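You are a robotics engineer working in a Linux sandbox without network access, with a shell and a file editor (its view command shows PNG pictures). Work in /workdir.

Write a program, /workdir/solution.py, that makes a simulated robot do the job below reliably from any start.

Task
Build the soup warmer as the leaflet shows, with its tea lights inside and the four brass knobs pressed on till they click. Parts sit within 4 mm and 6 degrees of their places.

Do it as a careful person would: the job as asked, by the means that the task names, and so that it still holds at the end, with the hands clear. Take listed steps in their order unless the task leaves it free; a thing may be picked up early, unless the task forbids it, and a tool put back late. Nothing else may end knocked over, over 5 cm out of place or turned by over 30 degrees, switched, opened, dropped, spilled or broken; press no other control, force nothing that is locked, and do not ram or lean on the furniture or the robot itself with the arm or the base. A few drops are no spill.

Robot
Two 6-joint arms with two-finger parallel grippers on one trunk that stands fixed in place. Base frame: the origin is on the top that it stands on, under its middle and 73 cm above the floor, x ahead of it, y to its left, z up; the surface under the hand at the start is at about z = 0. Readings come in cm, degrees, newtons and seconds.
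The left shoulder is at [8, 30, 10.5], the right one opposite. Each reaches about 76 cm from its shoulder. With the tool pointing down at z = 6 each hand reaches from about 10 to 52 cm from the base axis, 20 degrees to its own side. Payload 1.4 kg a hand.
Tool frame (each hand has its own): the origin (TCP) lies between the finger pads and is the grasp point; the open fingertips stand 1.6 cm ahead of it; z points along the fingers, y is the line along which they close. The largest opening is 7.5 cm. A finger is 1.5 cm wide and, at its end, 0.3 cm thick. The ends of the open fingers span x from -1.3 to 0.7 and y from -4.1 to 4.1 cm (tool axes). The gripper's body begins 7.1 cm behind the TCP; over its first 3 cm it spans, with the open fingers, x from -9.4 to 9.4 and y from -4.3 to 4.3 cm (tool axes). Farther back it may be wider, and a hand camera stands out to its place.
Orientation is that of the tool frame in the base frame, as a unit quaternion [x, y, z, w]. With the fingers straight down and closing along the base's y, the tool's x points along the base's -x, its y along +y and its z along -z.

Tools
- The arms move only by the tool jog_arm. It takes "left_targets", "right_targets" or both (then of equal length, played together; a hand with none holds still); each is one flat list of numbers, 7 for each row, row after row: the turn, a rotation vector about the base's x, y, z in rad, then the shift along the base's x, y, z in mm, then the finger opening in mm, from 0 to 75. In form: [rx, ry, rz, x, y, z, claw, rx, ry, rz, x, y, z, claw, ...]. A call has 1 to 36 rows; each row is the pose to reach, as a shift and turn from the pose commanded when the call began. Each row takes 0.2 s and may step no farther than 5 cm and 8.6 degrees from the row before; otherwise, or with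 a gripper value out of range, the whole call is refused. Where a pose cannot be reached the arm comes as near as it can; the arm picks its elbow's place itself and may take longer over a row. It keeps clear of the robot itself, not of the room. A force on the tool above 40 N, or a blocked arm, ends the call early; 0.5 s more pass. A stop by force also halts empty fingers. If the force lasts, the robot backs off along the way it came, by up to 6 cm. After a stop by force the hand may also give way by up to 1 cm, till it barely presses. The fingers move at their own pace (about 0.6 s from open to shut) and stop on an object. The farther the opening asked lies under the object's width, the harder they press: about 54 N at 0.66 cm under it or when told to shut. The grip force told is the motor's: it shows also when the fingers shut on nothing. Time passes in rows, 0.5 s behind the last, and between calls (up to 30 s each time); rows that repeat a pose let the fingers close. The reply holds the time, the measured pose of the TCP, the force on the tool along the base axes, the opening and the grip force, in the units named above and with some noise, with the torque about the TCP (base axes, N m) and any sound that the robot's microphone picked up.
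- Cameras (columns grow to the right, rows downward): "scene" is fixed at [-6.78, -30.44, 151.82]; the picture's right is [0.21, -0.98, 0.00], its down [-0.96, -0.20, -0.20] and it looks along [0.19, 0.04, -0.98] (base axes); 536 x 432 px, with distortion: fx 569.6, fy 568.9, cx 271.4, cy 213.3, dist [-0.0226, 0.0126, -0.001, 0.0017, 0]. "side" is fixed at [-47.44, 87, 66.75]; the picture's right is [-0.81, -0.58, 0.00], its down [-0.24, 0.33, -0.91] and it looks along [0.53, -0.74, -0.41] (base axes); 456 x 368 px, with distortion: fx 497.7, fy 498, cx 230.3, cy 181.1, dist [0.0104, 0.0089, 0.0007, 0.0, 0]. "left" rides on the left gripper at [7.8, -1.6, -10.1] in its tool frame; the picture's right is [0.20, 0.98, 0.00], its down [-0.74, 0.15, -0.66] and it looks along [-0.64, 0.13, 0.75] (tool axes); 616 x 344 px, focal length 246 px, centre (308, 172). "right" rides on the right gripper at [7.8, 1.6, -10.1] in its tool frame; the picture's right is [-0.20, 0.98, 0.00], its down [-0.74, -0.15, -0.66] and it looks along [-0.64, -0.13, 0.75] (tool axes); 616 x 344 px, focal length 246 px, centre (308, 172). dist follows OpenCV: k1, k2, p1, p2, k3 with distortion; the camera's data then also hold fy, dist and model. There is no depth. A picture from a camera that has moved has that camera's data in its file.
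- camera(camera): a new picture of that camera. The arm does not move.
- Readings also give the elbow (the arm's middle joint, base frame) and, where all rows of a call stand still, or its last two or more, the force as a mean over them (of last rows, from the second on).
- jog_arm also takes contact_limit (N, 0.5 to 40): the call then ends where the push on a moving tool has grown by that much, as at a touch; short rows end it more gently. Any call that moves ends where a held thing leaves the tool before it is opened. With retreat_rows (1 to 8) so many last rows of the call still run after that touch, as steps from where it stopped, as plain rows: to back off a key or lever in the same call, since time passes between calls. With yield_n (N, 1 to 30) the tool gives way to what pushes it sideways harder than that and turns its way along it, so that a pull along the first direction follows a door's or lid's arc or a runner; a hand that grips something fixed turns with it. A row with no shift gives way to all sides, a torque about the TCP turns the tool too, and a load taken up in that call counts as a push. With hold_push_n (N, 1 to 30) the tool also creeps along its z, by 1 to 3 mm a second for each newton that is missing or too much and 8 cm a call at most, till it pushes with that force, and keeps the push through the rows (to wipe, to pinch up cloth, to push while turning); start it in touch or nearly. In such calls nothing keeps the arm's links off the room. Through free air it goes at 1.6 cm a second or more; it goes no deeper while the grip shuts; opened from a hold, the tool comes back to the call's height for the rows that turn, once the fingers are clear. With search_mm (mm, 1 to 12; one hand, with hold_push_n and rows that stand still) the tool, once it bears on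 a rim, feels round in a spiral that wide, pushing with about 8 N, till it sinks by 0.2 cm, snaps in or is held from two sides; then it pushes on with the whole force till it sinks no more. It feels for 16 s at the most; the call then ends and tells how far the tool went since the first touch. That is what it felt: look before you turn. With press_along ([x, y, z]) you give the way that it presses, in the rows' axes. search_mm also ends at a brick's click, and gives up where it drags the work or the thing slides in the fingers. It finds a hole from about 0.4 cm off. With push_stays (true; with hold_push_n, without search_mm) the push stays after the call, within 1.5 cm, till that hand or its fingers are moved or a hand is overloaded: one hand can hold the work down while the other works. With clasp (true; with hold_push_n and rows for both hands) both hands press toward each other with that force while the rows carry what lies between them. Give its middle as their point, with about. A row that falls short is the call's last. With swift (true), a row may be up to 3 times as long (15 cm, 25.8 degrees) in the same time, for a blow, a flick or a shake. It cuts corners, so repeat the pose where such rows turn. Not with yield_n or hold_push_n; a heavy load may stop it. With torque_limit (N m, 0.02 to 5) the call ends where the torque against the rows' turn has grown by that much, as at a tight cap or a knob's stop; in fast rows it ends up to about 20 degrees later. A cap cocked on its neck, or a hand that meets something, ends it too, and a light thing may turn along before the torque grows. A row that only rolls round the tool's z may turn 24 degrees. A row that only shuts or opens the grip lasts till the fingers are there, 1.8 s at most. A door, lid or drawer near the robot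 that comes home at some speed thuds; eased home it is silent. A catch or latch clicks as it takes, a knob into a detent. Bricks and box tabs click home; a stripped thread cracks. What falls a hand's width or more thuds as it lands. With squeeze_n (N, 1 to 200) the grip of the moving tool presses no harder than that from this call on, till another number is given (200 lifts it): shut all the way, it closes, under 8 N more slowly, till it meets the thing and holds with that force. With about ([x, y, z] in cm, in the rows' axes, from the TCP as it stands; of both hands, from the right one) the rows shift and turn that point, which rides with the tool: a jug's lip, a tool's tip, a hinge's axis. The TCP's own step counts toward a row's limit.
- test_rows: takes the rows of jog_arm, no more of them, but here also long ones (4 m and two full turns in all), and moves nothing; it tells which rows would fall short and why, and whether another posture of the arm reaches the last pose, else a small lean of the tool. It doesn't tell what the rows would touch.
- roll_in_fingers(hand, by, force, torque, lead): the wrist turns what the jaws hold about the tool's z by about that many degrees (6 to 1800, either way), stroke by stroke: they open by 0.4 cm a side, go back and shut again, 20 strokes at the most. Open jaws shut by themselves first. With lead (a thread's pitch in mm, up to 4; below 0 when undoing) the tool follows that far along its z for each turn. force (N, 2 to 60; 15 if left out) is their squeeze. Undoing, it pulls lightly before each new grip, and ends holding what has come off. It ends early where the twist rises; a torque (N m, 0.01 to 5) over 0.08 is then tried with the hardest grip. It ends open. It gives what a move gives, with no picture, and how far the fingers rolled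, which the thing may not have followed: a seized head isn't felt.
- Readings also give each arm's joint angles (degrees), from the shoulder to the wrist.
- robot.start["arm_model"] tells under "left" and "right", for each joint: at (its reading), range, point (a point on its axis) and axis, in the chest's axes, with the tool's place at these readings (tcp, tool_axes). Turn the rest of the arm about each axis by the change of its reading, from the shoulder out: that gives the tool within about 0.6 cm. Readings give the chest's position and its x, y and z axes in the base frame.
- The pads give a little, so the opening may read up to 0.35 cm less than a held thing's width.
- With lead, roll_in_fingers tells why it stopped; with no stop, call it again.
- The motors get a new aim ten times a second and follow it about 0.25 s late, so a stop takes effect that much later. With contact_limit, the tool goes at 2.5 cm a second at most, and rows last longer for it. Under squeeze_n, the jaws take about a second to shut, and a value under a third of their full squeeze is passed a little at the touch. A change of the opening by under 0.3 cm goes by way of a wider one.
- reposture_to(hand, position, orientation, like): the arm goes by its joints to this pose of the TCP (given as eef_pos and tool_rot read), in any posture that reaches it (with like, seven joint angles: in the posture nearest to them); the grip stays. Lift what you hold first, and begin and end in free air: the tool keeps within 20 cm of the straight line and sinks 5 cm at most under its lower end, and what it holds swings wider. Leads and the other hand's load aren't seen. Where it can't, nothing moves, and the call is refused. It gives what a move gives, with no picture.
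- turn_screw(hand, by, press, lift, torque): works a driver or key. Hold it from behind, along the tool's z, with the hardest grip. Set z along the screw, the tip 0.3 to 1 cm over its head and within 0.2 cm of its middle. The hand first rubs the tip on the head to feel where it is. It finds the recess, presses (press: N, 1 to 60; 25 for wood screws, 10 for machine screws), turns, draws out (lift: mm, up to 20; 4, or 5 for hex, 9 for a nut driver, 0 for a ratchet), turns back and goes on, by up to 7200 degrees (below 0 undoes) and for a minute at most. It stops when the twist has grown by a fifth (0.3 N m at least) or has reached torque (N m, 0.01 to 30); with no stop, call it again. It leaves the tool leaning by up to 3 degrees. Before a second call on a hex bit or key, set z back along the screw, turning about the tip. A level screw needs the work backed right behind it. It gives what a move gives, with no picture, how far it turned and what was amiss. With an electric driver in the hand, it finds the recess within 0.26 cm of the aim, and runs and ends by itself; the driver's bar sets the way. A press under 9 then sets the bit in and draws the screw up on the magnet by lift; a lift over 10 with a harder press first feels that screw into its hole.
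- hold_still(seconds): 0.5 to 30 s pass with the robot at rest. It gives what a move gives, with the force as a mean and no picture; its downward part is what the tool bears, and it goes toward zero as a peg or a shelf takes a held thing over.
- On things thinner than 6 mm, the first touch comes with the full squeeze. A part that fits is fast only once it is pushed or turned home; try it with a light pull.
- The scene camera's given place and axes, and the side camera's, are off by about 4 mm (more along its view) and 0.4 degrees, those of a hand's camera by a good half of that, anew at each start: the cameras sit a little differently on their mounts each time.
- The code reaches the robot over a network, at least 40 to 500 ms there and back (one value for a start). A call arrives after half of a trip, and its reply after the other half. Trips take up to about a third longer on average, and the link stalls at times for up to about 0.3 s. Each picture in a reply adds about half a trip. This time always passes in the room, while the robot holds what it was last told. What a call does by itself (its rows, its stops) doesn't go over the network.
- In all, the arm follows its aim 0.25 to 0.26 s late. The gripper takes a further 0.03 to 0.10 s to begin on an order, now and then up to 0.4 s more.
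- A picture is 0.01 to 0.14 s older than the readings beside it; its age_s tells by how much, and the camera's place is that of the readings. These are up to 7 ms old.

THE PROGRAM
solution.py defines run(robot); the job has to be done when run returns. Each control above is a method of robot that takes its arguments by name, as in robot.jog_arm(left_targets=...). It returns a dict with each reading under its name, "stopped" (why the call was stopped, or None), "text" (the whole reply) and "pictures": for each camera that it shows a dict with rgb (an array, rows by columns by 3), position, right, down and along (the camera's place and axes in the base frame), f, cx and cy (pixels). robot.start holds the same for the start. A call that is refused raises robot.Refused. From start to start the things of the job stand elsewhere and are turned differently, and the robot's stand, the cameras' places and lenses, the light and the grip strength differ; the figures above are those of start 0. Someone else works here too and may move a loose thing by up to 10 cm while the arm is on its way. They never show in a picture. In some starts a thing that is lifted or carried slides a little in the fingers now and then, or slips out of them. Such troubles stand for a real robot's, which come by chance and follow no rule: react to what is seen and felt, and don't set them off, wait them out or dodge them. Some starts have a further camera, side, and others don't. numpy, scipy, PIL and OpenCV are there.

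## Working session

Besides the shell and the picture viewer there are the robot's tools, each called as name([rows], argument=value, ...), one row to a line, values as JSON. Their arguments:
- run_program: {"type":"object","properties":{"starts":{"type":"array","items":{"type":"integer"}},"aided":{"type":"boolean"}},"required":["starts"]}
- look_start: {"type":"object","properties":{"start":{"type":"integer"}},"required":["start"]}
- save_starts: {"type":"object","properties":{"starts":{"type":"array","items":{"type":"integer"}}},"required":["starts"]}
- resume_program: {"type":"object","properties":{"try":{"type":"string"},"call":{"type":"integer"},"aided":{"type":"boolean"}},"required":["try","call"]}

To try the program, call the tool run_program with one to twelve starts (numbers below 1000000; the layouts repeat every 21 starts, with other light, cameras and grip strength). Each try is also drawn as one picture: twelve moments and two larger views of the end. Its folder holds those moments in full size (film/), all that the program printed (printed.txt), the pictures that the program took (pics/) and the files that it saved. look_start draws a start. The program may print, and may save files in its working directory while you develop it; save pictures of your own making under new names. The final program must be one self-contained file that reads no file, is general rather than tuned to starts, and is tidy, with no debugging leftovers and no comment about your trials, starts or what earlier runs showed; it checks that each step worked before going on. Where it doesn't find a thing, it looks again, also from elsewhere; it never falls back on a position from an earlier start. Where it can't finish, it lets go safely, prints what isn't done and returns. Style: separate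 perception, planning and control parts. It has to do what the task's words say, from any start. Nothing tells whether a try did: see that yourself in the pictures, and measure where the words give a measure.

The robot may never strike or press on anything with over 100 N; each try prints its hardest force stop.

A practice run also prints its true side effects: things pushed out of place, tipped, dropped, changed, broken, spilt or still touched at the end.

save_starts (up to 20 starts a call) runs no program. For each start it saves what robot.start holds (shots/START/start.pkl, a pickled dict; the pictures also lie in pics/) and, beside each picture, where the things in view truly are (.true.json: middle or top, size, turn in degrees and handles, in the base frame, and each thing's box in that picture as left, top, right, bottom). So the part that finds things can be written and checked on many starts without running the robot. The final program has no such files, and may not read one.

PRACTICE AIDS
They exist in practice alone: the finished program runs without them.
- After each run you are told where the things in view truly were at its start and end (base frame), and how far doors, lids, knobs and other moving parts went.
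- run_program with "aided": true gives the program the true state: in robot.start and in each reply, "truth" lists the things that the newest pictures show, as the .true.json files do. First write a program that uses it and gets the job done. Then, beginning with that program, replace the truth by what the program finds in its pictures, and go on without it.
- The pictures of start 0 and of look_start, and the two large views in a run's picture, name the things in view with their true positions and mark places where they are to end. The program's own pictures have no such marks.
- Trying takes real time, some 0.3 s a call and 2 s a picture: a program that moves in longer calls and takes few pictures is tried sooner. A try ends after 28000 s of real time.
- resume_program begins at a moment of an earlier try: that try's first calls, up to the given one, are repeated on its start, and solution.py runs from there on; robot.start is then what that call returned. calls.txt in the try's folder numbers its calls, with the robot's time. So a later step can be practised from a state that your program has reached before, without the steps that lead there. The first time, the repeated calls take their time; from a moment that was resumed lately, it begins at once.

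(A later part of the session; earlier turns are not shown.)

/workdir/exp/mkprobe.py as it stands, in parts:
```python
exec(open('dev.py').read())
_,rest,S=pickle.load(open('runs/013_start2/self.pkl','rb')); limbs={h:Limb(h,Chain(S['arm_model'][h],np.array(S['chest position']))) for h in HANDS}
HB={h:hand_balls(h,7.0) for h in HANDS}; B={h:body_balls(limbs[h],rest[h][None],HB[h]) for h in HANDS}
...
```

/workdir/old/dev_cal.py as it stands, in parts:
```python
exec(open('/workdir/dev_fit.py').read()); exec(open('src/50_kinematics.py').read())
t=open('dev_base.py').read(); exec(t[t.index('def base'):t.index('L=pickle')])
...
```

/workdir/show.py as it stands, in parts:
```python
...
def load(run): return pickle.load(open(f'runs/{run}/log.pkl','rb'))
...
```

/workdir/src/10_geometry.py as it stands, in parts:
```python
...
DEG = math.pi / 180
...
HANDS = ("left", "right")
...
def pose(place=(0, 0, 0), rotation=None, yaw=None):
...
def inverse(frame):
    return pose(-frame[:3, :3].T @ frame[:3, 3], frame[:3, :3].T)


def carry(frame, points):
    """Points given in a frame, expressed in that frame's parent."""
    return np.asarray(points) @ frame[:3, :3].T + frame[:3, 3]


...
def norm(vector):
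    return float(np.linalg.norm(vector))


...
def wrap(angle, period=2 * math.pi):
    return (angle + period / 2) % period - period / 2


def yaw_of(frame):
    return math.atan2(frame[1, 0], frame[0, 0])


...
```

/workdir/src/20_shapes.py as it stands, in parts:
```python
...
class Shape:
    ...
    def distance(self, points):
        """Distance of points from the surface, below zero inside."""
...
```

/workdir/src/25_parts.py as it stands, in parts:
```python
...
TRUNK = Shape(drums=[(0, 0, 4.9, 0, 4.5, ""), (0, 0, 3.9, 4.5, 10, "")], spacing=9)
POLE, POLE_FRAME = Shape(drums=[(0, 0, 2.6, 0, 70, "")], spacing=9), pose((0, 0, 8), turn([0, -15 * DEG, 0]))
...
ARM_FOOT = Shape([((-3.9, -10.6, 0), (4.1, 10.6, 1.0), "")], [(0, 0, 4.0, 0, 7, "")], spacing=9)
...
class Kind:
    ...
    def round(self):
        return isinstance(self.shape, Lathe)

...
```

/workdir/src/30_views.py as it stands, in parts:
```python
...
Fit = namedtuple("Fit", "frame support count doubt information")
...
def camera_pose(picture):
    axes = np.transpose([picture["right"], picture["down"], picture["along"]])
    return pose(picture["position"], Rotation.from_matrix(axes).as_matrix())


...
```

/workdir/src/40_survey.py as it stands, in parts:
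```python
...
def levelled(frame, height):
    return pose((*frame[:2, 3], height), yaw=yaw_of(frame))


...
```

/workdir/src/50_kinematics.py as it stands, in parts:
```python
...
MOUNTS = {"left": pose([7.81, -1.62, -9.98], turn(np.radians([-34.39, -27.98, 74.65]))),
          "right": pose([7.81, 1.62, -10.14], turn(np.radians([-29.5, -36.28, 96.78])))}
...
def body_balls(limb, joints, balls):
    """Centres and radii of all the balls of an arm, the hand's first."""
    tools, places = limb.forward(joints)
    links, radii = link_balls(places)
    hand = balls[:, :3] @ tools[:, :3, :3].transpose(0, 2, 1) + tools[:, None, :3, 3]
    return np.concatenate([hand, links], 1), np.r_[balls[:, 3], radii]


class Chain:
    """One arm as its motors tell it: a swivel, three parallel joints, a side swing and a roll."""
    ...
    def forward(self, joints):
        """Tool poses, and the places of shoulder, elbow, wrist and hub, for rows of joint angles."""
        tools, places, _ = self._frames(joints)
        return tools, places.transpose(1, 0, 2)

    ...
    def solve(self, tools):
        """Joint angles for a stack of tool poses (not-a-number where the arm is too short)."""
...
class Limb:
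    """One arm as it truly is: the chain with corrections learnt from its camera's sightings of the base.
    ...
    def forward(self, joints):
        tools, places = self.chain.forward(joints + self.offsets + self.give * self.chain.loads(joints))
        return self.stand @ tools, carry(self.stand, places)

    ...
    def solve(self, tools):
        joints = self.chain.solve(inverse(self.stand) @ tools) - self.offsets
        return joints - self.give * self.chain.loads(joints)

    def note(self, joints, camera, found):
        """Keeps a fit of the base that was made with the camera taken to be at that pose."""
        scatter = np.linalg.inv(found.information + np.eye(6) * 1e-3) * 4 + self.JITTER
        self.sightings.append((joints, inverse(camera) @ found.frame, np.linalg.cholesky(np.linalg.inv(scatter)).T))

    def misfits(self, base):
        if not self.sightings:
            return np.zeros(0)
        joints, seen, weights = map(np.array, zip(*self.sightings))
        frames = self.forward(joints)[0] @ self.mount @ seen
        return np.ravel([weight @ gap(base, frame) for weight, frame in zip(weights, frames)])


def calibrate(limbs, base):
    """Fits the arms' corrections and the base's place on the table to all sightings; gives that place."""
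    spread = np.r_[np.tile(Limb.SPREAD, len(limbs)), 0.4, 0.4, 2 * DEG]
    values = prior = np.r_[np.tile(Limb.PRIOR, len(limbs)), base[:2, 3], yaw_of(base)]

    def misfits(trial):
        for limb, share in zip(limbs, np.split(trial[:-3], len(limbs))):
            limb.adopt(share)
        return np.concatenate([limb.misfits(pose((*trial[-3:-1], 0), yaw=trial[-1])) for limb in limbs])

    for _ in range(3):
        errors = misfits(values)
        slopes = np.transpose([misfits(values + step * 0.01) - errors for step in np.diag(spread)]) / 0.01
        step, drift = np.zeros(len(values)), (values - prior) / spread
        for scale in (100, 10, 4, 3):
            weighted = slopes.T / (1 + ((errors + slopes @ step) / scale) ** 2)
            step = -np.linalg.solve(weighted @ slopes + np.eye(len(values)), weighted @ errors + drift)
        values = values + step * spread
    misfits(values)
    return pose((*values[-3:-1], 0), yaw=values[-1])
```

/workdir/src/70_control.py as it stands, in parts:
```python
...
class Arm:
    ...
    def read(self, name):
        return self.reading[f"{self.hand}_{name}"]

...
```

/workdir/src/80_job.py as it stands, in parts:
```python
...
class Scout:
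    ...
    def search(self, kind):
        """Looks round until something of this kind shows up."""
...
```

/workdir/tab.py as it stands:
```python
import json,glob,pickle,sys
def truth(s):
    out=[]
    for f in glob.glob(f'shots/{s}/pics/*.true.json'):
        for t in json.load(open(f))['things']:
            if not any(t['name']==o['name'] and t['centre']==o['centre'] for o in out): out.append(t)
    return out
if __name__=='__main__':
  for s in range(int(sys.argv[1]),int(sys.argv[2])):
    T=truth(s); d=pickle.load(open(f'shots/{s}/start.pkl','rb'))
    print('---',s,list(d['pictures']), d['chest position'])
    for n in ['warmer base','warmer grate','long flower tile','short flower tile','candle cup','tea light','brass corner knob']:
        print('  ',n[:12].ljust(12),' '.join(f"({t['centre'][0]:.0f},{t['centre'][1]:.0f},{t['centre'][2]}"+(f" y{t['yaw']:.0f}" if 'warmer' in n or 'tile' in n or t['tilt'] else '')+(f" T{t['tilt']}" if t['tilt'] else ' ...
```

```bash
cd /workdir; cat > t_self3.py <<'E'
exec(open('exp/mkprobe.py').read()); import re,collections
out,rest,S=pickle.load(open('runs/014_start2/self.pkl','rb'))
GN=['tip','root','rail','motor','cam','upper','elbow','fore','wrist']; ON=['trunk','pole','foot','ownup','ofoot','oupper','ofore','ohand']
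def table(h,Q):
    c,r=body_balls(limbs[h],Q,HB[h]); n=len(HB[h]); oh=HANDS[h=='left']; o,ro=B[oh][0][0],B[oh][1]; i=np.arange(len(r)); z=np.r_[HB[h][:,2],np.zeros(12)]
    grp=np.select([i>=n+10,i>=n+6,i==n+5,i>=n,i>=n-4,i>=n-7,i>=n-23,z<-2.5],[8,7,6,5,4,3,2,1],0); P=c.reshape(-1,3); sh=c.shape[:2]
    bd=lambda o,ro:(np.linalg.norm(c[:,:,None]-o[...,None,:,:],axis=-1)-ro).min(2)
    E=np.stack([TRUNK.distance(P).reshape(sh),POLE.distance(carry(inverse(POLE_FRAME),P)).reshape(sh),np.where(i<n,ARM_FOOT.distance(P-limbs[h].chain.foot).reshape(sh),99),np.where(i<n,bd(c[:,n:n+6],r[n:n+6]),99),
      ARM_FOOT.distance(P-limbs[oh].chain.foot).reshape(sh),bd(o[n:n+6],ro[n:n+6]),bd(o[n+6:],ro[n+6:]),bd(o[:n:2],ro[:n:2])],-1)-r[:,None]
    return np.stack([E[:,grp==g].min(1) for g in range(9)],1)
F=[];Bd=[]
for h,Q,txt in out:
    m=re.search(r'short: row (\d+).*?\(row \d+: ([^;]*);',txt); T=table(h,Q); i=int(m[1])-1 if m else 36
    if i>0: F.append(T[:i].min(0))
    if m and 'meet' in m[2] and i>8: Bd.append((T[i],m[2][-9:],h,Q[i]))
F=np.array(F); bound=F.min(0); print(ON)
for g in range(9): print(GN[g].ljust(6),bound[g].clip(-9,99).round(1),np.sort(F,0)[5,g].clip(-9,99).round(1))
bound=np.minimum(bound,12)
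C=collections.defaultdict(list)
for T,why,h,q in Bd:
    e=T-bound; e[:,(slice(4,8) if 'body' in why else slice(0,4))]=99; g,o=np.unravel_index(e.argmin(),e.shape); C[why,GN[g],ON[o]].append(T[g,o])
for k in sorted(C):
    if len(C[k])>2: print(k,len(C[k]),np.percentile(C[k],[0,50,90,100]))
pickle.dump(Bd,open('exp/bd.pkl','wb'))
E
OMP_NUM_THREADS=1 python3 t_self3.py
```

```text
['trunk', 'pole', 'foot', 'ownup', 'ofoot', 'oupper', 'ofore', 'ohand']
tip    [-1.  -0.8 -0.5 -0.1  0.4  0.4  1.7 -0.1] [-0.4 -0.2  0.6  0.8  2.2  3.6  7.4  3.5]
root   [-1.3 -1.   1.6 -0.4 -1.5  0.6  2.1 -1.7] [-0.7 -0.7  2.8 -0.2 -0.7  2.7  7.2  3.9]
rail   [-1.7 -2.1  2.8 -1.2 -1.   1.8  4.1 -1.4] [-0.9 -0.8  4.  -0.6  0.1  2.9  7.   2.4]
motor  [ 1.2 -1.2  5.2  1.2 -2.  -0.6  6.8  1.5] [ 2.3  0.1  7.6  2.2  0.8  2.7 10.4  3.8]
cam    [-1.9 -2.   1.1 -1.2 -2.4 -0.6  7.8  3.5] [-1.5 -1.6  1.8 -1.   0.3  2.3 11.1  9.3]
upper  [ 6.8  7.4 94.  94.  26.3 29.4 35.3 30. ] [ 7.5  8.  94.  94.  27.4 29.7 35.5 30.2]
elbow  [ 5.8  4.5 94.2 94.2 21.6 23.9 29.8 23.9] [ 6.8  5.7 94.2 94.2 23.1 24.4 29.9 24.2]
fore   [ 6.2 -2.3 95.  95.   6.9  6.9 14.   6.6] [ 7.1 -1.5 95.  95.   9.4  7.9 15.   7.6]
wrist  [ 5.  -1.1 95.  95.   1.7  0.8  7.6  1.6] [ 7.8 -0.6 95.  95.   4.9  2.6  9.8  2.7]
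("ot's body", 'cam', 'foot') 8 [0.92 1.26 1.85 2.18]
("ot's body", 'cam', 'ownup') 76 [-1.54 -0.85 -0.31  0.03]
("ot's body", 'cam', 'pole') 62 [-2.23 -1.51 -1.12 -0.1 ]
("ot's body", 'cam', 'trunk') 41 [-2.23 -1.12 -0.06  2.55]
("ot's body", 'elbow', 'pole') 4 [6.34 7.27 8.23 8.32]
("ot's body", 'fore', 'pole') 6 [-2.97 -2.22 -1.53 -1.52]
("ot's body", 'fore', 'trunk') 4 [6.17 7.26 9.09 9.81]
("ot's body", 'motor', 'ownup') 5 [1.38 1.8  2.51 2.75]
("ot's body", 'motor', 'trunk') 10 [0.86 2.38 2.88 3.31]
("ot's body", 'rail', 'pole') 5 [-2.38  1.62  3.25  3.74]
("ot's body", 'rail', 'trunk') 15 [-2.12 -0.56 -0.19  0.12]
("ot's body", 'root', 'foot') 6 [1.28 3.25 3.89 4.  ]
("ot's body", 'root', 'ownup') 89 [-0.87  0.2   0.89  1.95]
("ot's body", 'root', 'pole') 39 [-1.54 -0.57  1.06  3.84]
("ot's body", 'root', 'trunk') 122 [-1.29 -0.18  0.74  2.18]
("ot's body", 'tip', 'foot') 19 [-0.62  0.54  1.28  1.66]
("ot's body", 'tip', 'ownup') 3 [-0.42 -0.34 -0.3  -0.29]
("ot's body", 'tip', 'pole') 6 [-1.09 -0.63 -0.42 -0.31]
("ot's body", 'tip', 'trunk') 57 [-1.45  0.03  0.69  4.61]
("ot's body", 'upper', 'pole') 24 [ 7.81 11.71 13.19 13.9 ]
("ot's body", 'wrist', 'pole') 5 [-1.11 -0.92 -0.69 -0.54]
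('other arm', 'cam', 'oupper') 4 [-0.88 -0.27  0.3   0.33]
('other arm', 'fore', 'ofore') 4 [15.76 16.48 17.03 17.07]
('other arm', 'fore', 'ohand') 7 [ 6.64  7.49 10.02 10.77]
('other arm', 'fore', 'oupper') 3 [6.83 7.   7.37 7.46]
('other arm', 'motor', 'ohand') 5 [1.93 3.34 4.53 5.25]
('other arm', 'rail', 'ofoot') 7 [-1.48 -0.09  1.86  2.6 ]
('other arm', 'rail', 'oupper') 4 [0.86 3.13 3.99 4.09]
('other arm', 'wrist', 'ohand') 10 [1.32 2.55 4.31 4.32]
```

```bash
cd /workdir; cat > t_self4.py <<'E'
exec(open('exp/mkprobe.py').read()); Bd=pickle.load(open('exp/bd.pkl','rb')); n=0
for T,why,h,q in Bd:
    if 'body' in why and T[:,:4].min()>2.2 and T[:5,[0,1]].min()>2.2:
        t,p=limbs[h].forward(q[None]); sg=np.array([1,1 if h=='left' else -1,1]); n+=1
        if n%2: print(h[0],(q/DEG).round(0),'elbow',(p[0,1]*sg).round(0),'wrist',(p[0,2]*sg).round(0),'tcp',(t[0,:3,3]*sg).round(0),'min',T[:,:4].min(0).round(1))
print(n, np.degrees(limbs['left'].chain.limits).T,np.degrees(limbs['right'].chain.limits).T, limbs['left'].chain.signs, limbs['right'].chain.signs)
E
OMP_NUM_THREADS=1 python3 t_self4.py
```

```text
l [ 96.  21.  89.  52.  74. -85.] elbow [ 5. 19. 35.] wrist [ 2. -6. 33.] tcp [  1. -14.   9.] min [ 3.6  2.9 28.1 20.7]
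l [80. 45. 80. 39. 95. 24.] elbow [10.  9. 29.] wrist [ 14. -14.  20.] tcp [ 14. -16.  -5.] min [ 2.7  6.5 25.  21.9]
l [ 83.   2.  99.  72.  72. -98.] elbow [ 6. 27. 37.] wrist [10.  2. 38.] tcp [ 9. -2. 14.] min [ 5.   3.7 20.3 18.1]
l [ 84.  43.  75.  64. 103. -90.] elbow [ 8. 10. 30.] wrist [ 11. -14.  24.] tcp [ 19. -13.   1.] min [ 7.8  7.8 27.3 19.4]
l [  79.   -0.  110.   62.   66. -102.] elbow [ 6. 28. 37.] wrist [11.  4. 34.] tcp [10. -1. 10.] min [ 4.6  4.1 18.3 17.1]
l [108. -10. 115.  84.  71.  62.] elbow [ 7. 32. 37.] wrist [-1.  8. 36.] tcp [-8. 16. 14.] min [ 8.   2.8 13.1  8.6]
l [ 96.  37.  70.  66.  69. -83.] elbow [ 4. 12. 32.] wrist [  1. -13.  30.] tcp [ -1. -15.   6.] min [ 4.8  2.5 29.6 19.2]
l [ 98.  30.  72.  73.  66. -81.] elbow [ 4. 15. 33.] wrist [  0. -10.  34.] tcp [ -3. -11.  10.] min [ 3.3  2.4 28.1 18.3]
l [ 78.  68.  45.  82.  93. 104.] elbow [12.  4. 20.] wrist [ 17. -20.  16.] tcp [ 12. -16.  -7.] min [ 8.5  7.5 29.3 17.2]
l [ 76.  44.  77.  45.  86. -18.] elbow [11. 10. 30.] wrist [ 16. -13.  22.] tcp [ 17. -14.  -3.] min [ 9.7 11.  22.  20.8]
l [78. 47. 83. 33. 80. -9.] elbow [10.  9. 29.] wrist [ 15. -13.  17.] tcp [ 13. -16.  -7.] min [ 6.4  9.7 22.2 22.4]
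r [89. 36. 71. 51. 93.  6.] elbow [ 6. 12. 32.] wrist [  7. -13.  30.] tcp [  8. -17.   6.] min [ 2.6  3.3 25.9 19.1]
r [ 92.  43.  63.  74. 106.  72.] elbow [ 5. 10. 30.] wrist [  4. -15.  29.] tcp [  5. -13.   4.] min [ 5.2  4.1 28.6 18.1]
r [81. 54. 60. 81. 87.  5.] elbow [10.  7. 26.] wrist [ 14. -18.  21.] tcp [11. -7. -1.] min [ 2.9  4.5 22.4  9.9]
r [ 80.  59.  59.  44.  83. -16.] elbow [10.  6. 24.] wrist [ 15. -18.  18.] tcp [ 15. -22.  -6.] min [10.6  8.  27.5 21.1]
r [ 72.  71.  48.  67.  72. 102.] elbow [14.  4. 19.] wrist [ 22. -19.  12.] tcp [ 13. -20.  -9.] min [ 9.6 10.  32.2 19. ]
r [79. 53. 72. 37. 81. -8.] elbow [11.  7. 27.] wrist [ 15. -16.  18.] tcp [ 14. -19.  -7.] min [ 7.9  9.1 25.1 22.1]
r [ 82.  56.  82.  19.  74. -23.] elbow [ 9.  6. 25.] wrist [ 12. -14.  11.] tcp [ 10. -20. -12.] min [ 7.4  6.8 26.  23.3]
r [ 74.  69.  46.  78.  84. 114.] elbow [13.  4. 20.] wrist [ 20. -19.  15.] tcp [ 14. -17.  -8.] min [ 9.6  9.3 29.7 17.7]
r [ 76.  53.  66.  59.  83. -20.] elbow [11.  8. 27.] wrist [ 17. -16.  20.] tcp [ 16. -13.  -4.] min [ 9.7 10.2 22.4 16.8]
r [  56.  -31.  148.   61.   50. -110.] elbow [-0. 40. 33.] wrist [13. 19. 27.] tcp [ 8. 13.  4.] min [7.4 9.8 3.  2.5]
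41 [[-148.  -88.    2.  -88.    2. -118.]
 [ 173.  118.  175.   88.  178.  118.]] [[-148.  -88.    2.  -88.    2. -118.]
 [ 173.  118.  175.   88.  178.  118.]] [-1.  1.  1.  1.  1.  1.] [ 1.  1.  1.  1. -1. -1.]
```

```bash
cd /workdir; ls runs/011_start5/pics | grep -v json | head -12; python3 - <<'E'
import cv2,glob,numpy as np,json
fs=sorted(glob.glob('runs/011_start5/pics/*_scene.png'))[:4]; ims=[cv2.imread(f) for f in fs]
h=[cv2.imread(f'runs/011_start5/pics/000_{c}.png') for c in ('left','right')]
top=np.hstack(ims); bot=np.hstack(h); W=max(top.shape[1],bot.shape[1]); p=lambda i:cv2.copyMakeBorder(i,0,0,0,W-i.shape[1],0)
cv2.imwrite('v/a.png',np.vstack([p(top),p(bot)])); print(fs,open(fs[0][:-4]+'.json').read()[:600])
for s in range(40):
    d=json.load(open(f'shots/{s}/pics/000_scene.json')); print(s,np.round(d['position']).astype(int).tolist(),round(d.get('f',d.get('fx',0))),end='; ')
E
```

```text
000_left.png
000_right.png
000_scene.png
000_side.png
001_scene.png
007_scene.png
011_scene.png
015_left.png
018_left.png
020_left.png
023_left.png
025_left.png
['runs/011_start5/pics/000_scene.png', 'runs/011_start5/pics/001_scene.png', 'runs/011_start5/pics/007_scene.png', 'runs/011_start5/pics/011_scene.png'] {"position": [-9.84, -1.98, 62.5], "right": [-0.3053, -0.9523, 0.0], "down": [-0.8423, 0.27, -0.4666], "along": [0.4443, -0.1424, -0.8845], "f": 206.9, "cx": 271.4, "cy": 213.3, "fy": 206.7, "dist": [-0.0226, 0.0126, -0.001, 0.0017, 0], "model": "radial", "age_s": 0.053}
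0 [-7, -30, 152] 570; 1 [-19, 44, 144] 570; 2 [-24, -1, 144] 563; 3 [-1, 25, 121] 419; 4 [31, -6, 117] 374; 5 [-10, -2, 62] 207; 6 [71, -53, 94] 408; 7 [37, -28, 120] 417; 8 [6, 7, 119] 433; 9 [44, -5, 109] 460; 10 [-10, 9, 154] 570; 11 [-13, 14, 111] 450; 12 [-1, 19, 122] 454; 13 [55, 4, 113] 526; 14 [3, 34, 150] 570; 15 [-22, 17, 144] 570; 16 [-5, 18, 155] 570; 17 [23, -55, 142] 561; 18 [-19, -4, 110] 425; 19 [-3, 17, 116] 473; 20 [-15, -15, 152] 570; 21 [1, -33, 117] 475; 22 [-1, 33, 114] 489; 23 [-10, 6, 112] 419; 24 [-19, 22, 152] 543; 25 [-7, -13, 115] 513; 26 [-19, -29, 147] 570; 27 [-9, 19, 119] 446; 28 [36, -24, 121] 416; 29 [-2, -1, 118] 406; 30 [-2, 2, 106] 570; 31 [0, 3, 155] 570; 32 [30, -2, 152] 564; 33 [-4, 25, 121] 471; 34 [47, 7, 114] 528; 35 [-16, 13, 146] 570; 36 [2, 0, 114] 437; 37 [-31, 49, 145] 570; 38 [22, -36, 112] 445; 39 [-32, 37, 142] 570; 
```

View /workdir/v/a.png

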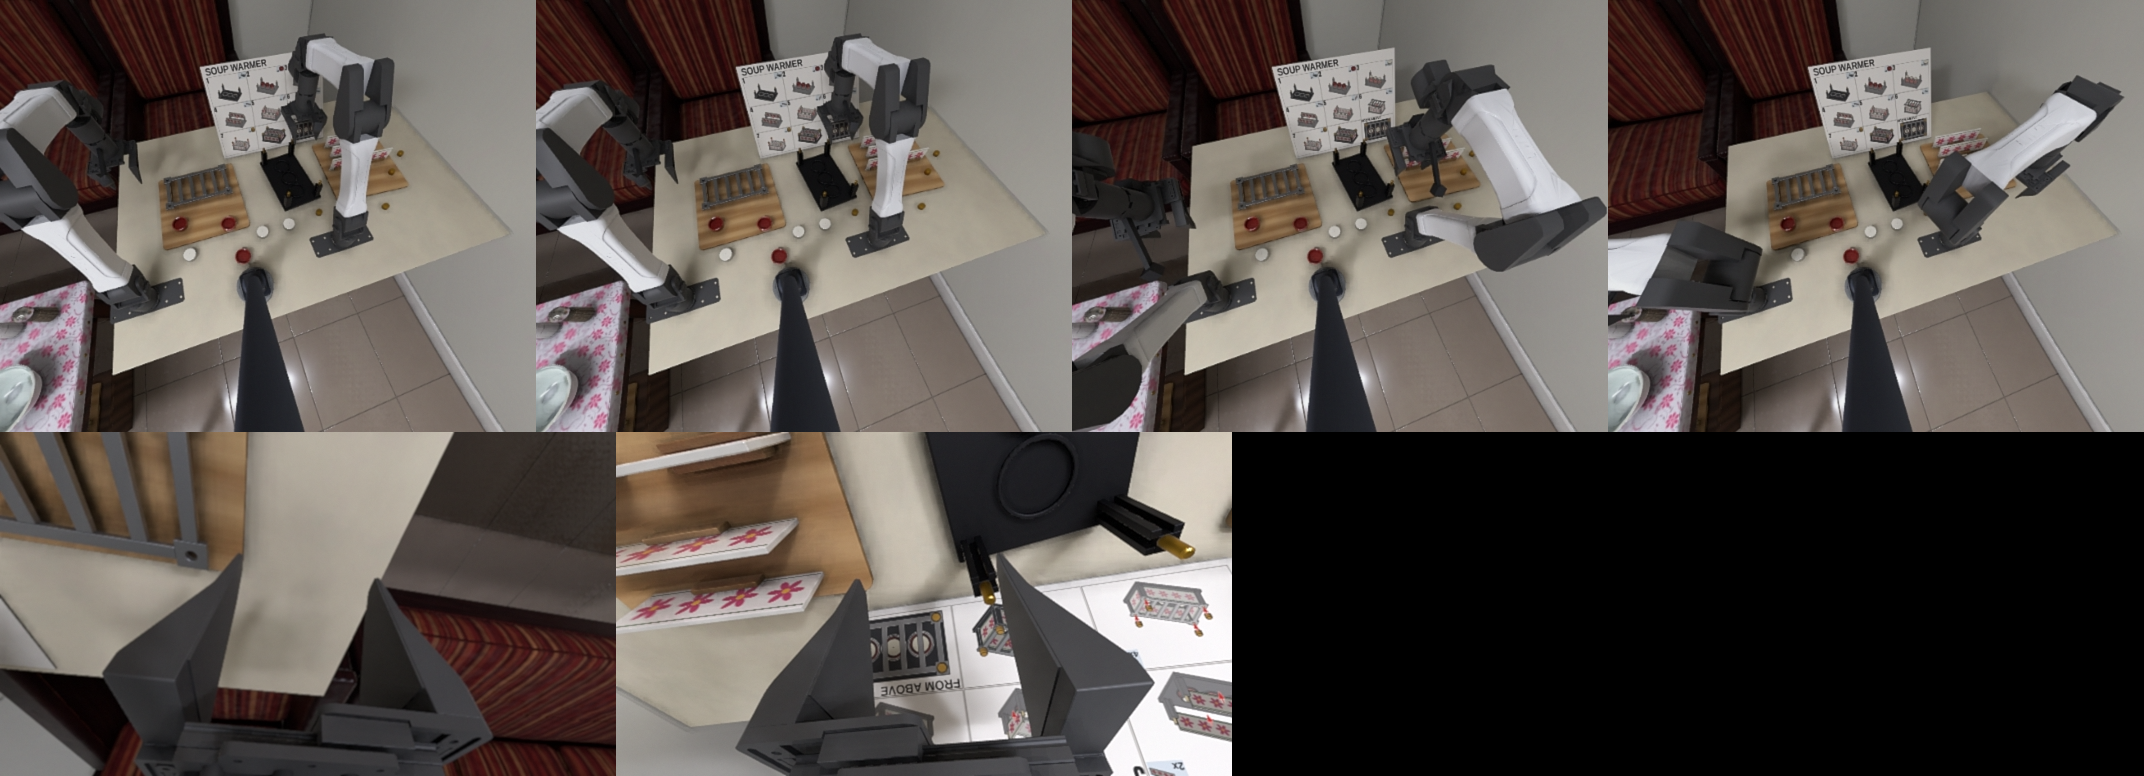

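```bash
cd /workdir; for r in runs/011*; do echo -n "${r#*start}: "; grep -E " f[0-4] " $r/trace.txt | sed -E 's/.* f[0-4] //; s/ d[0-9.]+ at//; s/ T0.*//; s/ +/ /g; s/sup //' | tr '\n' ' '; echo; done | cut -c1-230; cat t_survey.py; python3 - <<'E'
from tab import truth
for s in range(21):
    T=truth(s)+(truth(s+21) if s<19 else []); g=lambda n:sorted({(*t['centre'][:2],t['yaw']) for t in T if t['name']==n})[:1]
    print(s,g('warmer base'),g('warmer grate'),g('long flower tile'),{t['name'] for t in T}-{'warmer base','warmer grate','long flower tile','short flower tile','candle cup','tea light','brass corner knob'})
E
```

```text
0: BASE 0.72 n529 [ 33.6 -22.26 1.2 ] GRATE 0.86 n1502 [38.2 9.27 2.4 ] RACK 0.81 n568 [ 38.15 -51.37 3.7 ] BOARD 0.75 n328 [32.28 9.07 -0. ] BOARD 0.49 n293 [ 32.15 -51.37 -0. ] 
1: BASE 0.78 n561 [38.88 20.19 1.2 ] GRATE 0.89 n1500 [39.77 50.44 2.4 ] RACK 0.81 n568 [ 40.01 -10.77 3.7 ] BOARD 0.70 n313 [33.76 50.4 0. ] BOARD 0.57 n328 [ 33.97 -10.57 0. ] 
10: BASE 0.83 n589 [32.01 19.29 1.2 ] GRATE 0.93 n1275 [38.19 49.84 2.4 ] RACK 0.86 n568 [ 35.25 -13. 3.7 ] BOARD 0.66 n233 [32.25 49.68 0. ] BOARD 0.64 n324 [ 29.23 -12.53 -0. ] 
12: BASE 0.75 n682 [34.99 18.64 1.2 ] GRATE 0.88 n1457 [39.23 51.68 2.4 ] RACK 0.84 n568 [38.77 -9.6 3.7 ] BOARD 0.72 n246 [33.25 51.65 0. ] BOARD 0.54 n328 [32.74 -9.71 0. ] 
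13: BASE 0.82 n864 [ 35.2 -21.6 1.2] GRATE 0.91 n1524 [38.59 9.55 2.4 ] RACK 0.85 n568 [ 38.04 -51.59 3.7 ] BOARD 0.53 n328 [32.68 9.54 0. ] BOARD 0.77 n301 [ 32.19 -51.5 0. ] 
2: BASE 0.74 n1012 [32.15 1.81 1.2 ] GRATE 0.85 n841 [39.24 30.18 2.4 ] RACK 0.77 n295 [ 39.12 -30.87 3.7 ] BOARD 0.68 n202 [33.22 29.93 0. ] BOARD 0.63 n206 [ 33.15 -30.68 -0. ] 
3: BASE 0.78 n603 [37.23 20.19 1.2 ] GRATE 0.92 n1444 [39.76 49.55 2.4 ] RACK 0.83 n568 [ 38.18 -10.29 3.7 ] BOARD 0.76 n245 [33.76 49.36 0. ] BOARD 0.58 n328 [ 32.13 -10. 0. ] 
4: BASE 0.79 n960 [32.93 -9.42 1.2 ] GRATE 0.94 n1347 [38.99 21.09 2.4 ] RACK 0.94 n376 [ 38.62 -39.95 3.7 ] BOARD 0.65 n269 [33.01 20.98 0. ] BOARD 0.57 n233 [ 32.67 -39.82 0. ] 
5: BASE 0.70 n910 [ 32.01 -21.8 1.2 ] GRATE 0.84 n1472 [39.25 10.13 2.4 ] RACK 0.24 n448 [38.14 9.57 3.7 ] BOARD 0.64 n328 [33. 10.04 0. ] BOARD 0.64 n328 [32.99 10.03 0. ] 
8: BASE 0.83 n864 [34.25 -5.93 1.2 ] GRATE 0.95 n1098 [34.39 25.01 2.4 ] RACK 0.85 n281 [ 33.87 -36.37 3.7 ] BOARD 0.61 n205 [28.39 25.09 0. ] BOARD 0.61 n187 [ 27.88 -36.06 0. ] 
exec(open('dev.py').read()); exec(open('devworld.py').read())
from tab import truth
def scene(st,rd,pic,limbs):
    v=View(pic)
    for h in HANDS:
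        C,r=body_balls(limbs[h],np.radians(np.delete(rd[h+'_joint angles'],2))[None],hand_balls(h,7.5)); v.cover_balls(C[0],r+1.2)
    return v
if __name__=='__main__':
  for s in range(int(sys.argv[1]),int(sys.argv[2])):
    st=pickle.load(open(f'shots/{s}/start.pkl','rb')); limbs={h:Limb(h,Chain(st['arm_model'][h],np.array([0,0,10.5]))) for h in HANDS}
    w=true_world(truth(s),limbs); v=scene(st,st,st['pictures']['scene'],limbs); o=[]; t0=time.time()
    def err(c,T,per=math.pi):
        return f"{c[0][0]:.2f}/{c[1][0] if len(c)>1 else 0:.2f}({apart(c[0][1],T):.1f},{wrap(yaw_of(c[0][1])-yaw_of(T),per)/DEG:.0f})" if c else 'none'
    o.append('base '+err(seek([v],BASE_HULL,1.3,('dark',),np.arange(0,180,6)*DEG,(.6,2)),w.base))
    g=[t for t in w.loose if t.kind is GRATES][0]; o.append('grate '+err(seek([v],GRATE,2.4,('grey',),np.arange(0,180,3)*DEG,(.5,1.4)),g.frame))
    rack=[f for sh,f in w.fixtures if sh is CLIPS][0]; o.append('rack '+err(seek([v],RACK,3.7,('grey',),np.arange(-120,-59,3)*DEG,(1.7,2.5)),rack))
    for k in (CUPS,LIGHTS,KNOBS):
        S=spot_scores(v,k,w); T=[t for t in w.loose if t.kind is k]; tp=[]; fp=[]
        for t in T:
            m=np.linalg.norm(MAP[...,:2]-t.frame[:2,3],axis=-1)<1.6; tp.append('-' if np.isnan(S[m]).mean()>.6 else f'{np.nanmax(S[m]):.2f}')
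        for c in peaks(S,.06,3):
            if min(norm(MAP[c][:2]-t.frame[:2,3]) for t in T)>2.5: fp.append(f'{S[c]:.2f}@{MAP[c][0]:.0f},{MAP[c][1]:.0f}')
        o.append(f"{k.name[:3]} {' '.join(tp)} F {' '.join(fp[:2])}")
    print(s,' | '.join(o))
  print(time.time()-t0)
0 [(34.6, -21.0, 117.0)] [(39.0, 10.5, -90.0)] [(38.8, -50.5, -90.0)] set()
1 [(38.4, 20.1, -90.0)] [(39.0, 50.5, -90.0)] [(38.8, -10.5, -90.0)] set()
2 [(32.3, 2.2, -87.0)] [(39.0, 30.5, -90.0)] [(38.8, -30.5, -90.0)] set()
3 [(36.7, 21.1, -74.0)] [(39.0, 50.5, -90.0)] [(37.1, -9.2, -91.0)] set()
4 [(33.0, -10.0, -90.0)] [(39.0, 20.5, -90.0)] [(38.8, -40.5, -90.0)] set()
5 [(32.6, -21.6, 6.0)] [(39.0, 10.5, -90.0)] [(37.4, -49.9, -93.0)] set()
6 [(24.7, -10.5, -168.0)] [(38.2, 19.8, -91.0)] [(38.8, -40.5, -90.0)] set()
7 [(28.6, -13.9, -82.0)] [(34.0, 15.5, -90.0)] [(33.8, -45.5, -90.0)] set()
8 [(34.3, -5.4, -89.0)] [(34.0, 25.5, -90.0)] [(33.8, -35.5, -90.0)] set()
9 [(33.5, -0.3, -88.0)] [(39.0, 30.5, -90.0)] [(38.8, -30.5, -90.0)] set()
10 [(33.0, 20.0, -90.0)] [(39.0, 50.5, -90.0)] [(35.8, -12.3, -93.0)] set()
11 [(30.0, -5.0, -94.0)] [(38.5, 29.3, -90.0)] [(38.8, -35.5, -90.0)] set()
12 [(35.1, 17.7, -93.0)] [(39.0, 50.5, -90.0)] [(38.5, -10.5, -89.0)] set()
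13 [(35.6, -20.9, -100.0)] [(39.0, 10.5, -90.0)] [(38.8, -50.5, -90.0)] set()
14 [(36.1, 22.7, -92.0)] [(39.0, 50.5, -90.0)] [(37.5, -9.2, -92.0)] set()
15 [(31.7, 7.9, -87.0)] [(37.6, 38.8, -89.0)] [(38.8, -20.5, -90.0)] set()
16 [(26.7, 19.9, -73.0)] [(39.0, 50.5, -90.0)] [(37.6, -10.6, -89.0)] set()
17 [(36.4, -8.7, -101.0)] [(39.0, 20.5, -90.0)] [(38.8, -40.5, -90.0)] set()
18 [(30.0, 13.7, 174.0)] [(39.0, 50.5, -90.0)] [(38.8, -10.5, -90.0)] set()
19 [(35.7, 1.3, 74.0)] [(39.0, 30.5, -90.0)] [(37.6, -29.8, -92.0)] set()
20 [(29.2, -21.2, 157.0)] [(39.0, 10.5, -90.0)] [(38.8, -50.5, -90.0)] set()
```

```bash
cd /workdir; cat > t_cal3.py <<'E'
exec(open('show.py').read())
import inspect
src=open('src/50_kinematics.py').read(); src=src[src.index('def calibrate'):]
for run in sorted(glob.glob('runs/011*')):
    L=load(run[5:]); S=L['start']; tb=[t for t in S['truth'] if t['name']=='warmer base'][0]; T=pose(tb['centre'][:2]+[0],yaw=tb['yaw']*DEG); o=[]
    for foot,bs in (((1.5,1,.4),.4),((.3,.3,.3),1.0),((.1,.1,.2),1.0)):
        exec(src.replace('0.4, 0.4, 2 * DEG',f'{bs},{bs},2*DEG')); Limb.SPREAD[18:21]=foot
        limbs={h:Limb(h,Chain(S['arm_model'][h],np.array(S['chest position']))) for h in HANDS}
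        for f in L['fits']:
            if f['shape']=='BASE' and f['reach']>=20 and f['F'][1]>.6:
                (n,c),fr,_=f['views'][0]; q=limbs[c].chain.solve(camera_pose(L['calls'][n-1][2]['picture'])@inverse(MOUNTS[c]))[0]; limbs[c].note(q,fr,Fit(*f['F']))
        b0=levelled(L['fits'][0]['F'][0],0); b=calibrate(list(limbs.values()),b0)
        o.append(f"{(b-T)[:2,3]} {wrap(yaw_of(b)-yaw_of(T),math.pi)/DEG:.1f} rms {np.sqrt(np.mean(np.concatenate([l.misfits(b) for l in limbs.values()])**2)):.2f}")
    print(run[14:],'scene',(b0-T)[:2,3],' | '.join(o),[l.values[18:21] for l in limbs.values()])
E
OMP_NUM_THREADS=1 python3 t_cal3.py
```

```text
0 scene [-1.   -1.26] [-1.   -0.95] -0.6 rms 0.59 | [-0.78  0.13] -0.2 rms 0.59 | [-0.71  0.2 ] -0.2 rms 0.60 [array([ 0.01,  0.02, -0.1 ]), array([-0.01, -0.04, -0.  ])]
1 scene [0.48 0.09] [0.36 0.02] -0.2 rms 0.84 | [-0.43 -0.24] -0.4 rms 0.84 | [-0.44 -0.27] -0.4 rms 0.84 [array([ 0.  ,  0.01, -0.04]), array([ 0.01, -0.01, -0.03])]
10 scene [-0.99 -0.71] [-0.78 -0.49] 0.2 rms 0.57 | [0.44 0.36] 0.7 rms 0.57 | [0.45 0.45] 0.9 rms 0.58 [array([0.01, 0.03, 0.09]), array([-0.02, -0.04, -0.01])]
12 scene [-0.11  0.94] [-0.13  0.77] 0.1 rms 0.63 | [-0.22  0.16] -0.2 rms 0.63 | [-0.27  0.11] -0.4 rms 0.63 [array([-0.01, -0.06,  0.12]), array([0.01, 0.06, 0.11])]
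13 scene [-0.4 -0.7] [-0.35 -0.64] -0.8 rms 2.19 | [ 0.05 -0.34] -0.5 rms 2.20 | [ 0.09 -0.32] -0.5 rms 2.19 [array([ 0.01, -0.01, -0.1 ]), array([-0.01,  0.01,  0.11])]
2 scene [-0.15 -0.39] [-0.15 -0.41] -0.9 rms 0.65 | [-0.13 -0.6 ] -1.2 rms 0.65 | [-0.11 -0.66] -1.3 rms 0.66 [array([-0.01,  0.03,  0.01]), array([ 0.01, -0.02,  0.  ])]
3 scene [ 0.53 -0.91] [ 0.48 -0.72] -0.9 rms 0.75 | [-0.02 -0.02] -0.8 rms 0.75 | [-0.12  0.06] -0.9 rms 0.77 [array([ 0.01, -0.08,  0.16]), array([0.  , 0.07, 0.  ])]
4 scene [-0.07  0.58] [-0.11  0.46] -0.0 rms 0.66 | [-0.84 -0.8 ] -2.1 rms 0.67 | [-1.02 -1.18] -2.9 rms 0.68 [array([-0.07,  0.03, -0.06]), array([ 0.08, -0.01, -0.07])]
5 scene [-0.59 -0.2 ] [-0.5  -0.16] -0.3 rms 0.82 | [-0.1 -0.2] -0.7 rms 0.82 | [-0.15 -0.26] -0.9 rms 0.82 [array([-0.02, -0.01,  0.04]), array([ 0.01,  0.01, -0.02])]
8 scene [-0.05 -0.53] [-0.12 -0.36] 0.3 rms 1.91 | [-0.58  0.24] 0.5 rms 1.92 | [-0.63  0.29] 0.6 rms 1.92 [array([ 0.01, -0.04, -0.  ]), array([-0.  ,  0.03, -0.04])]
```

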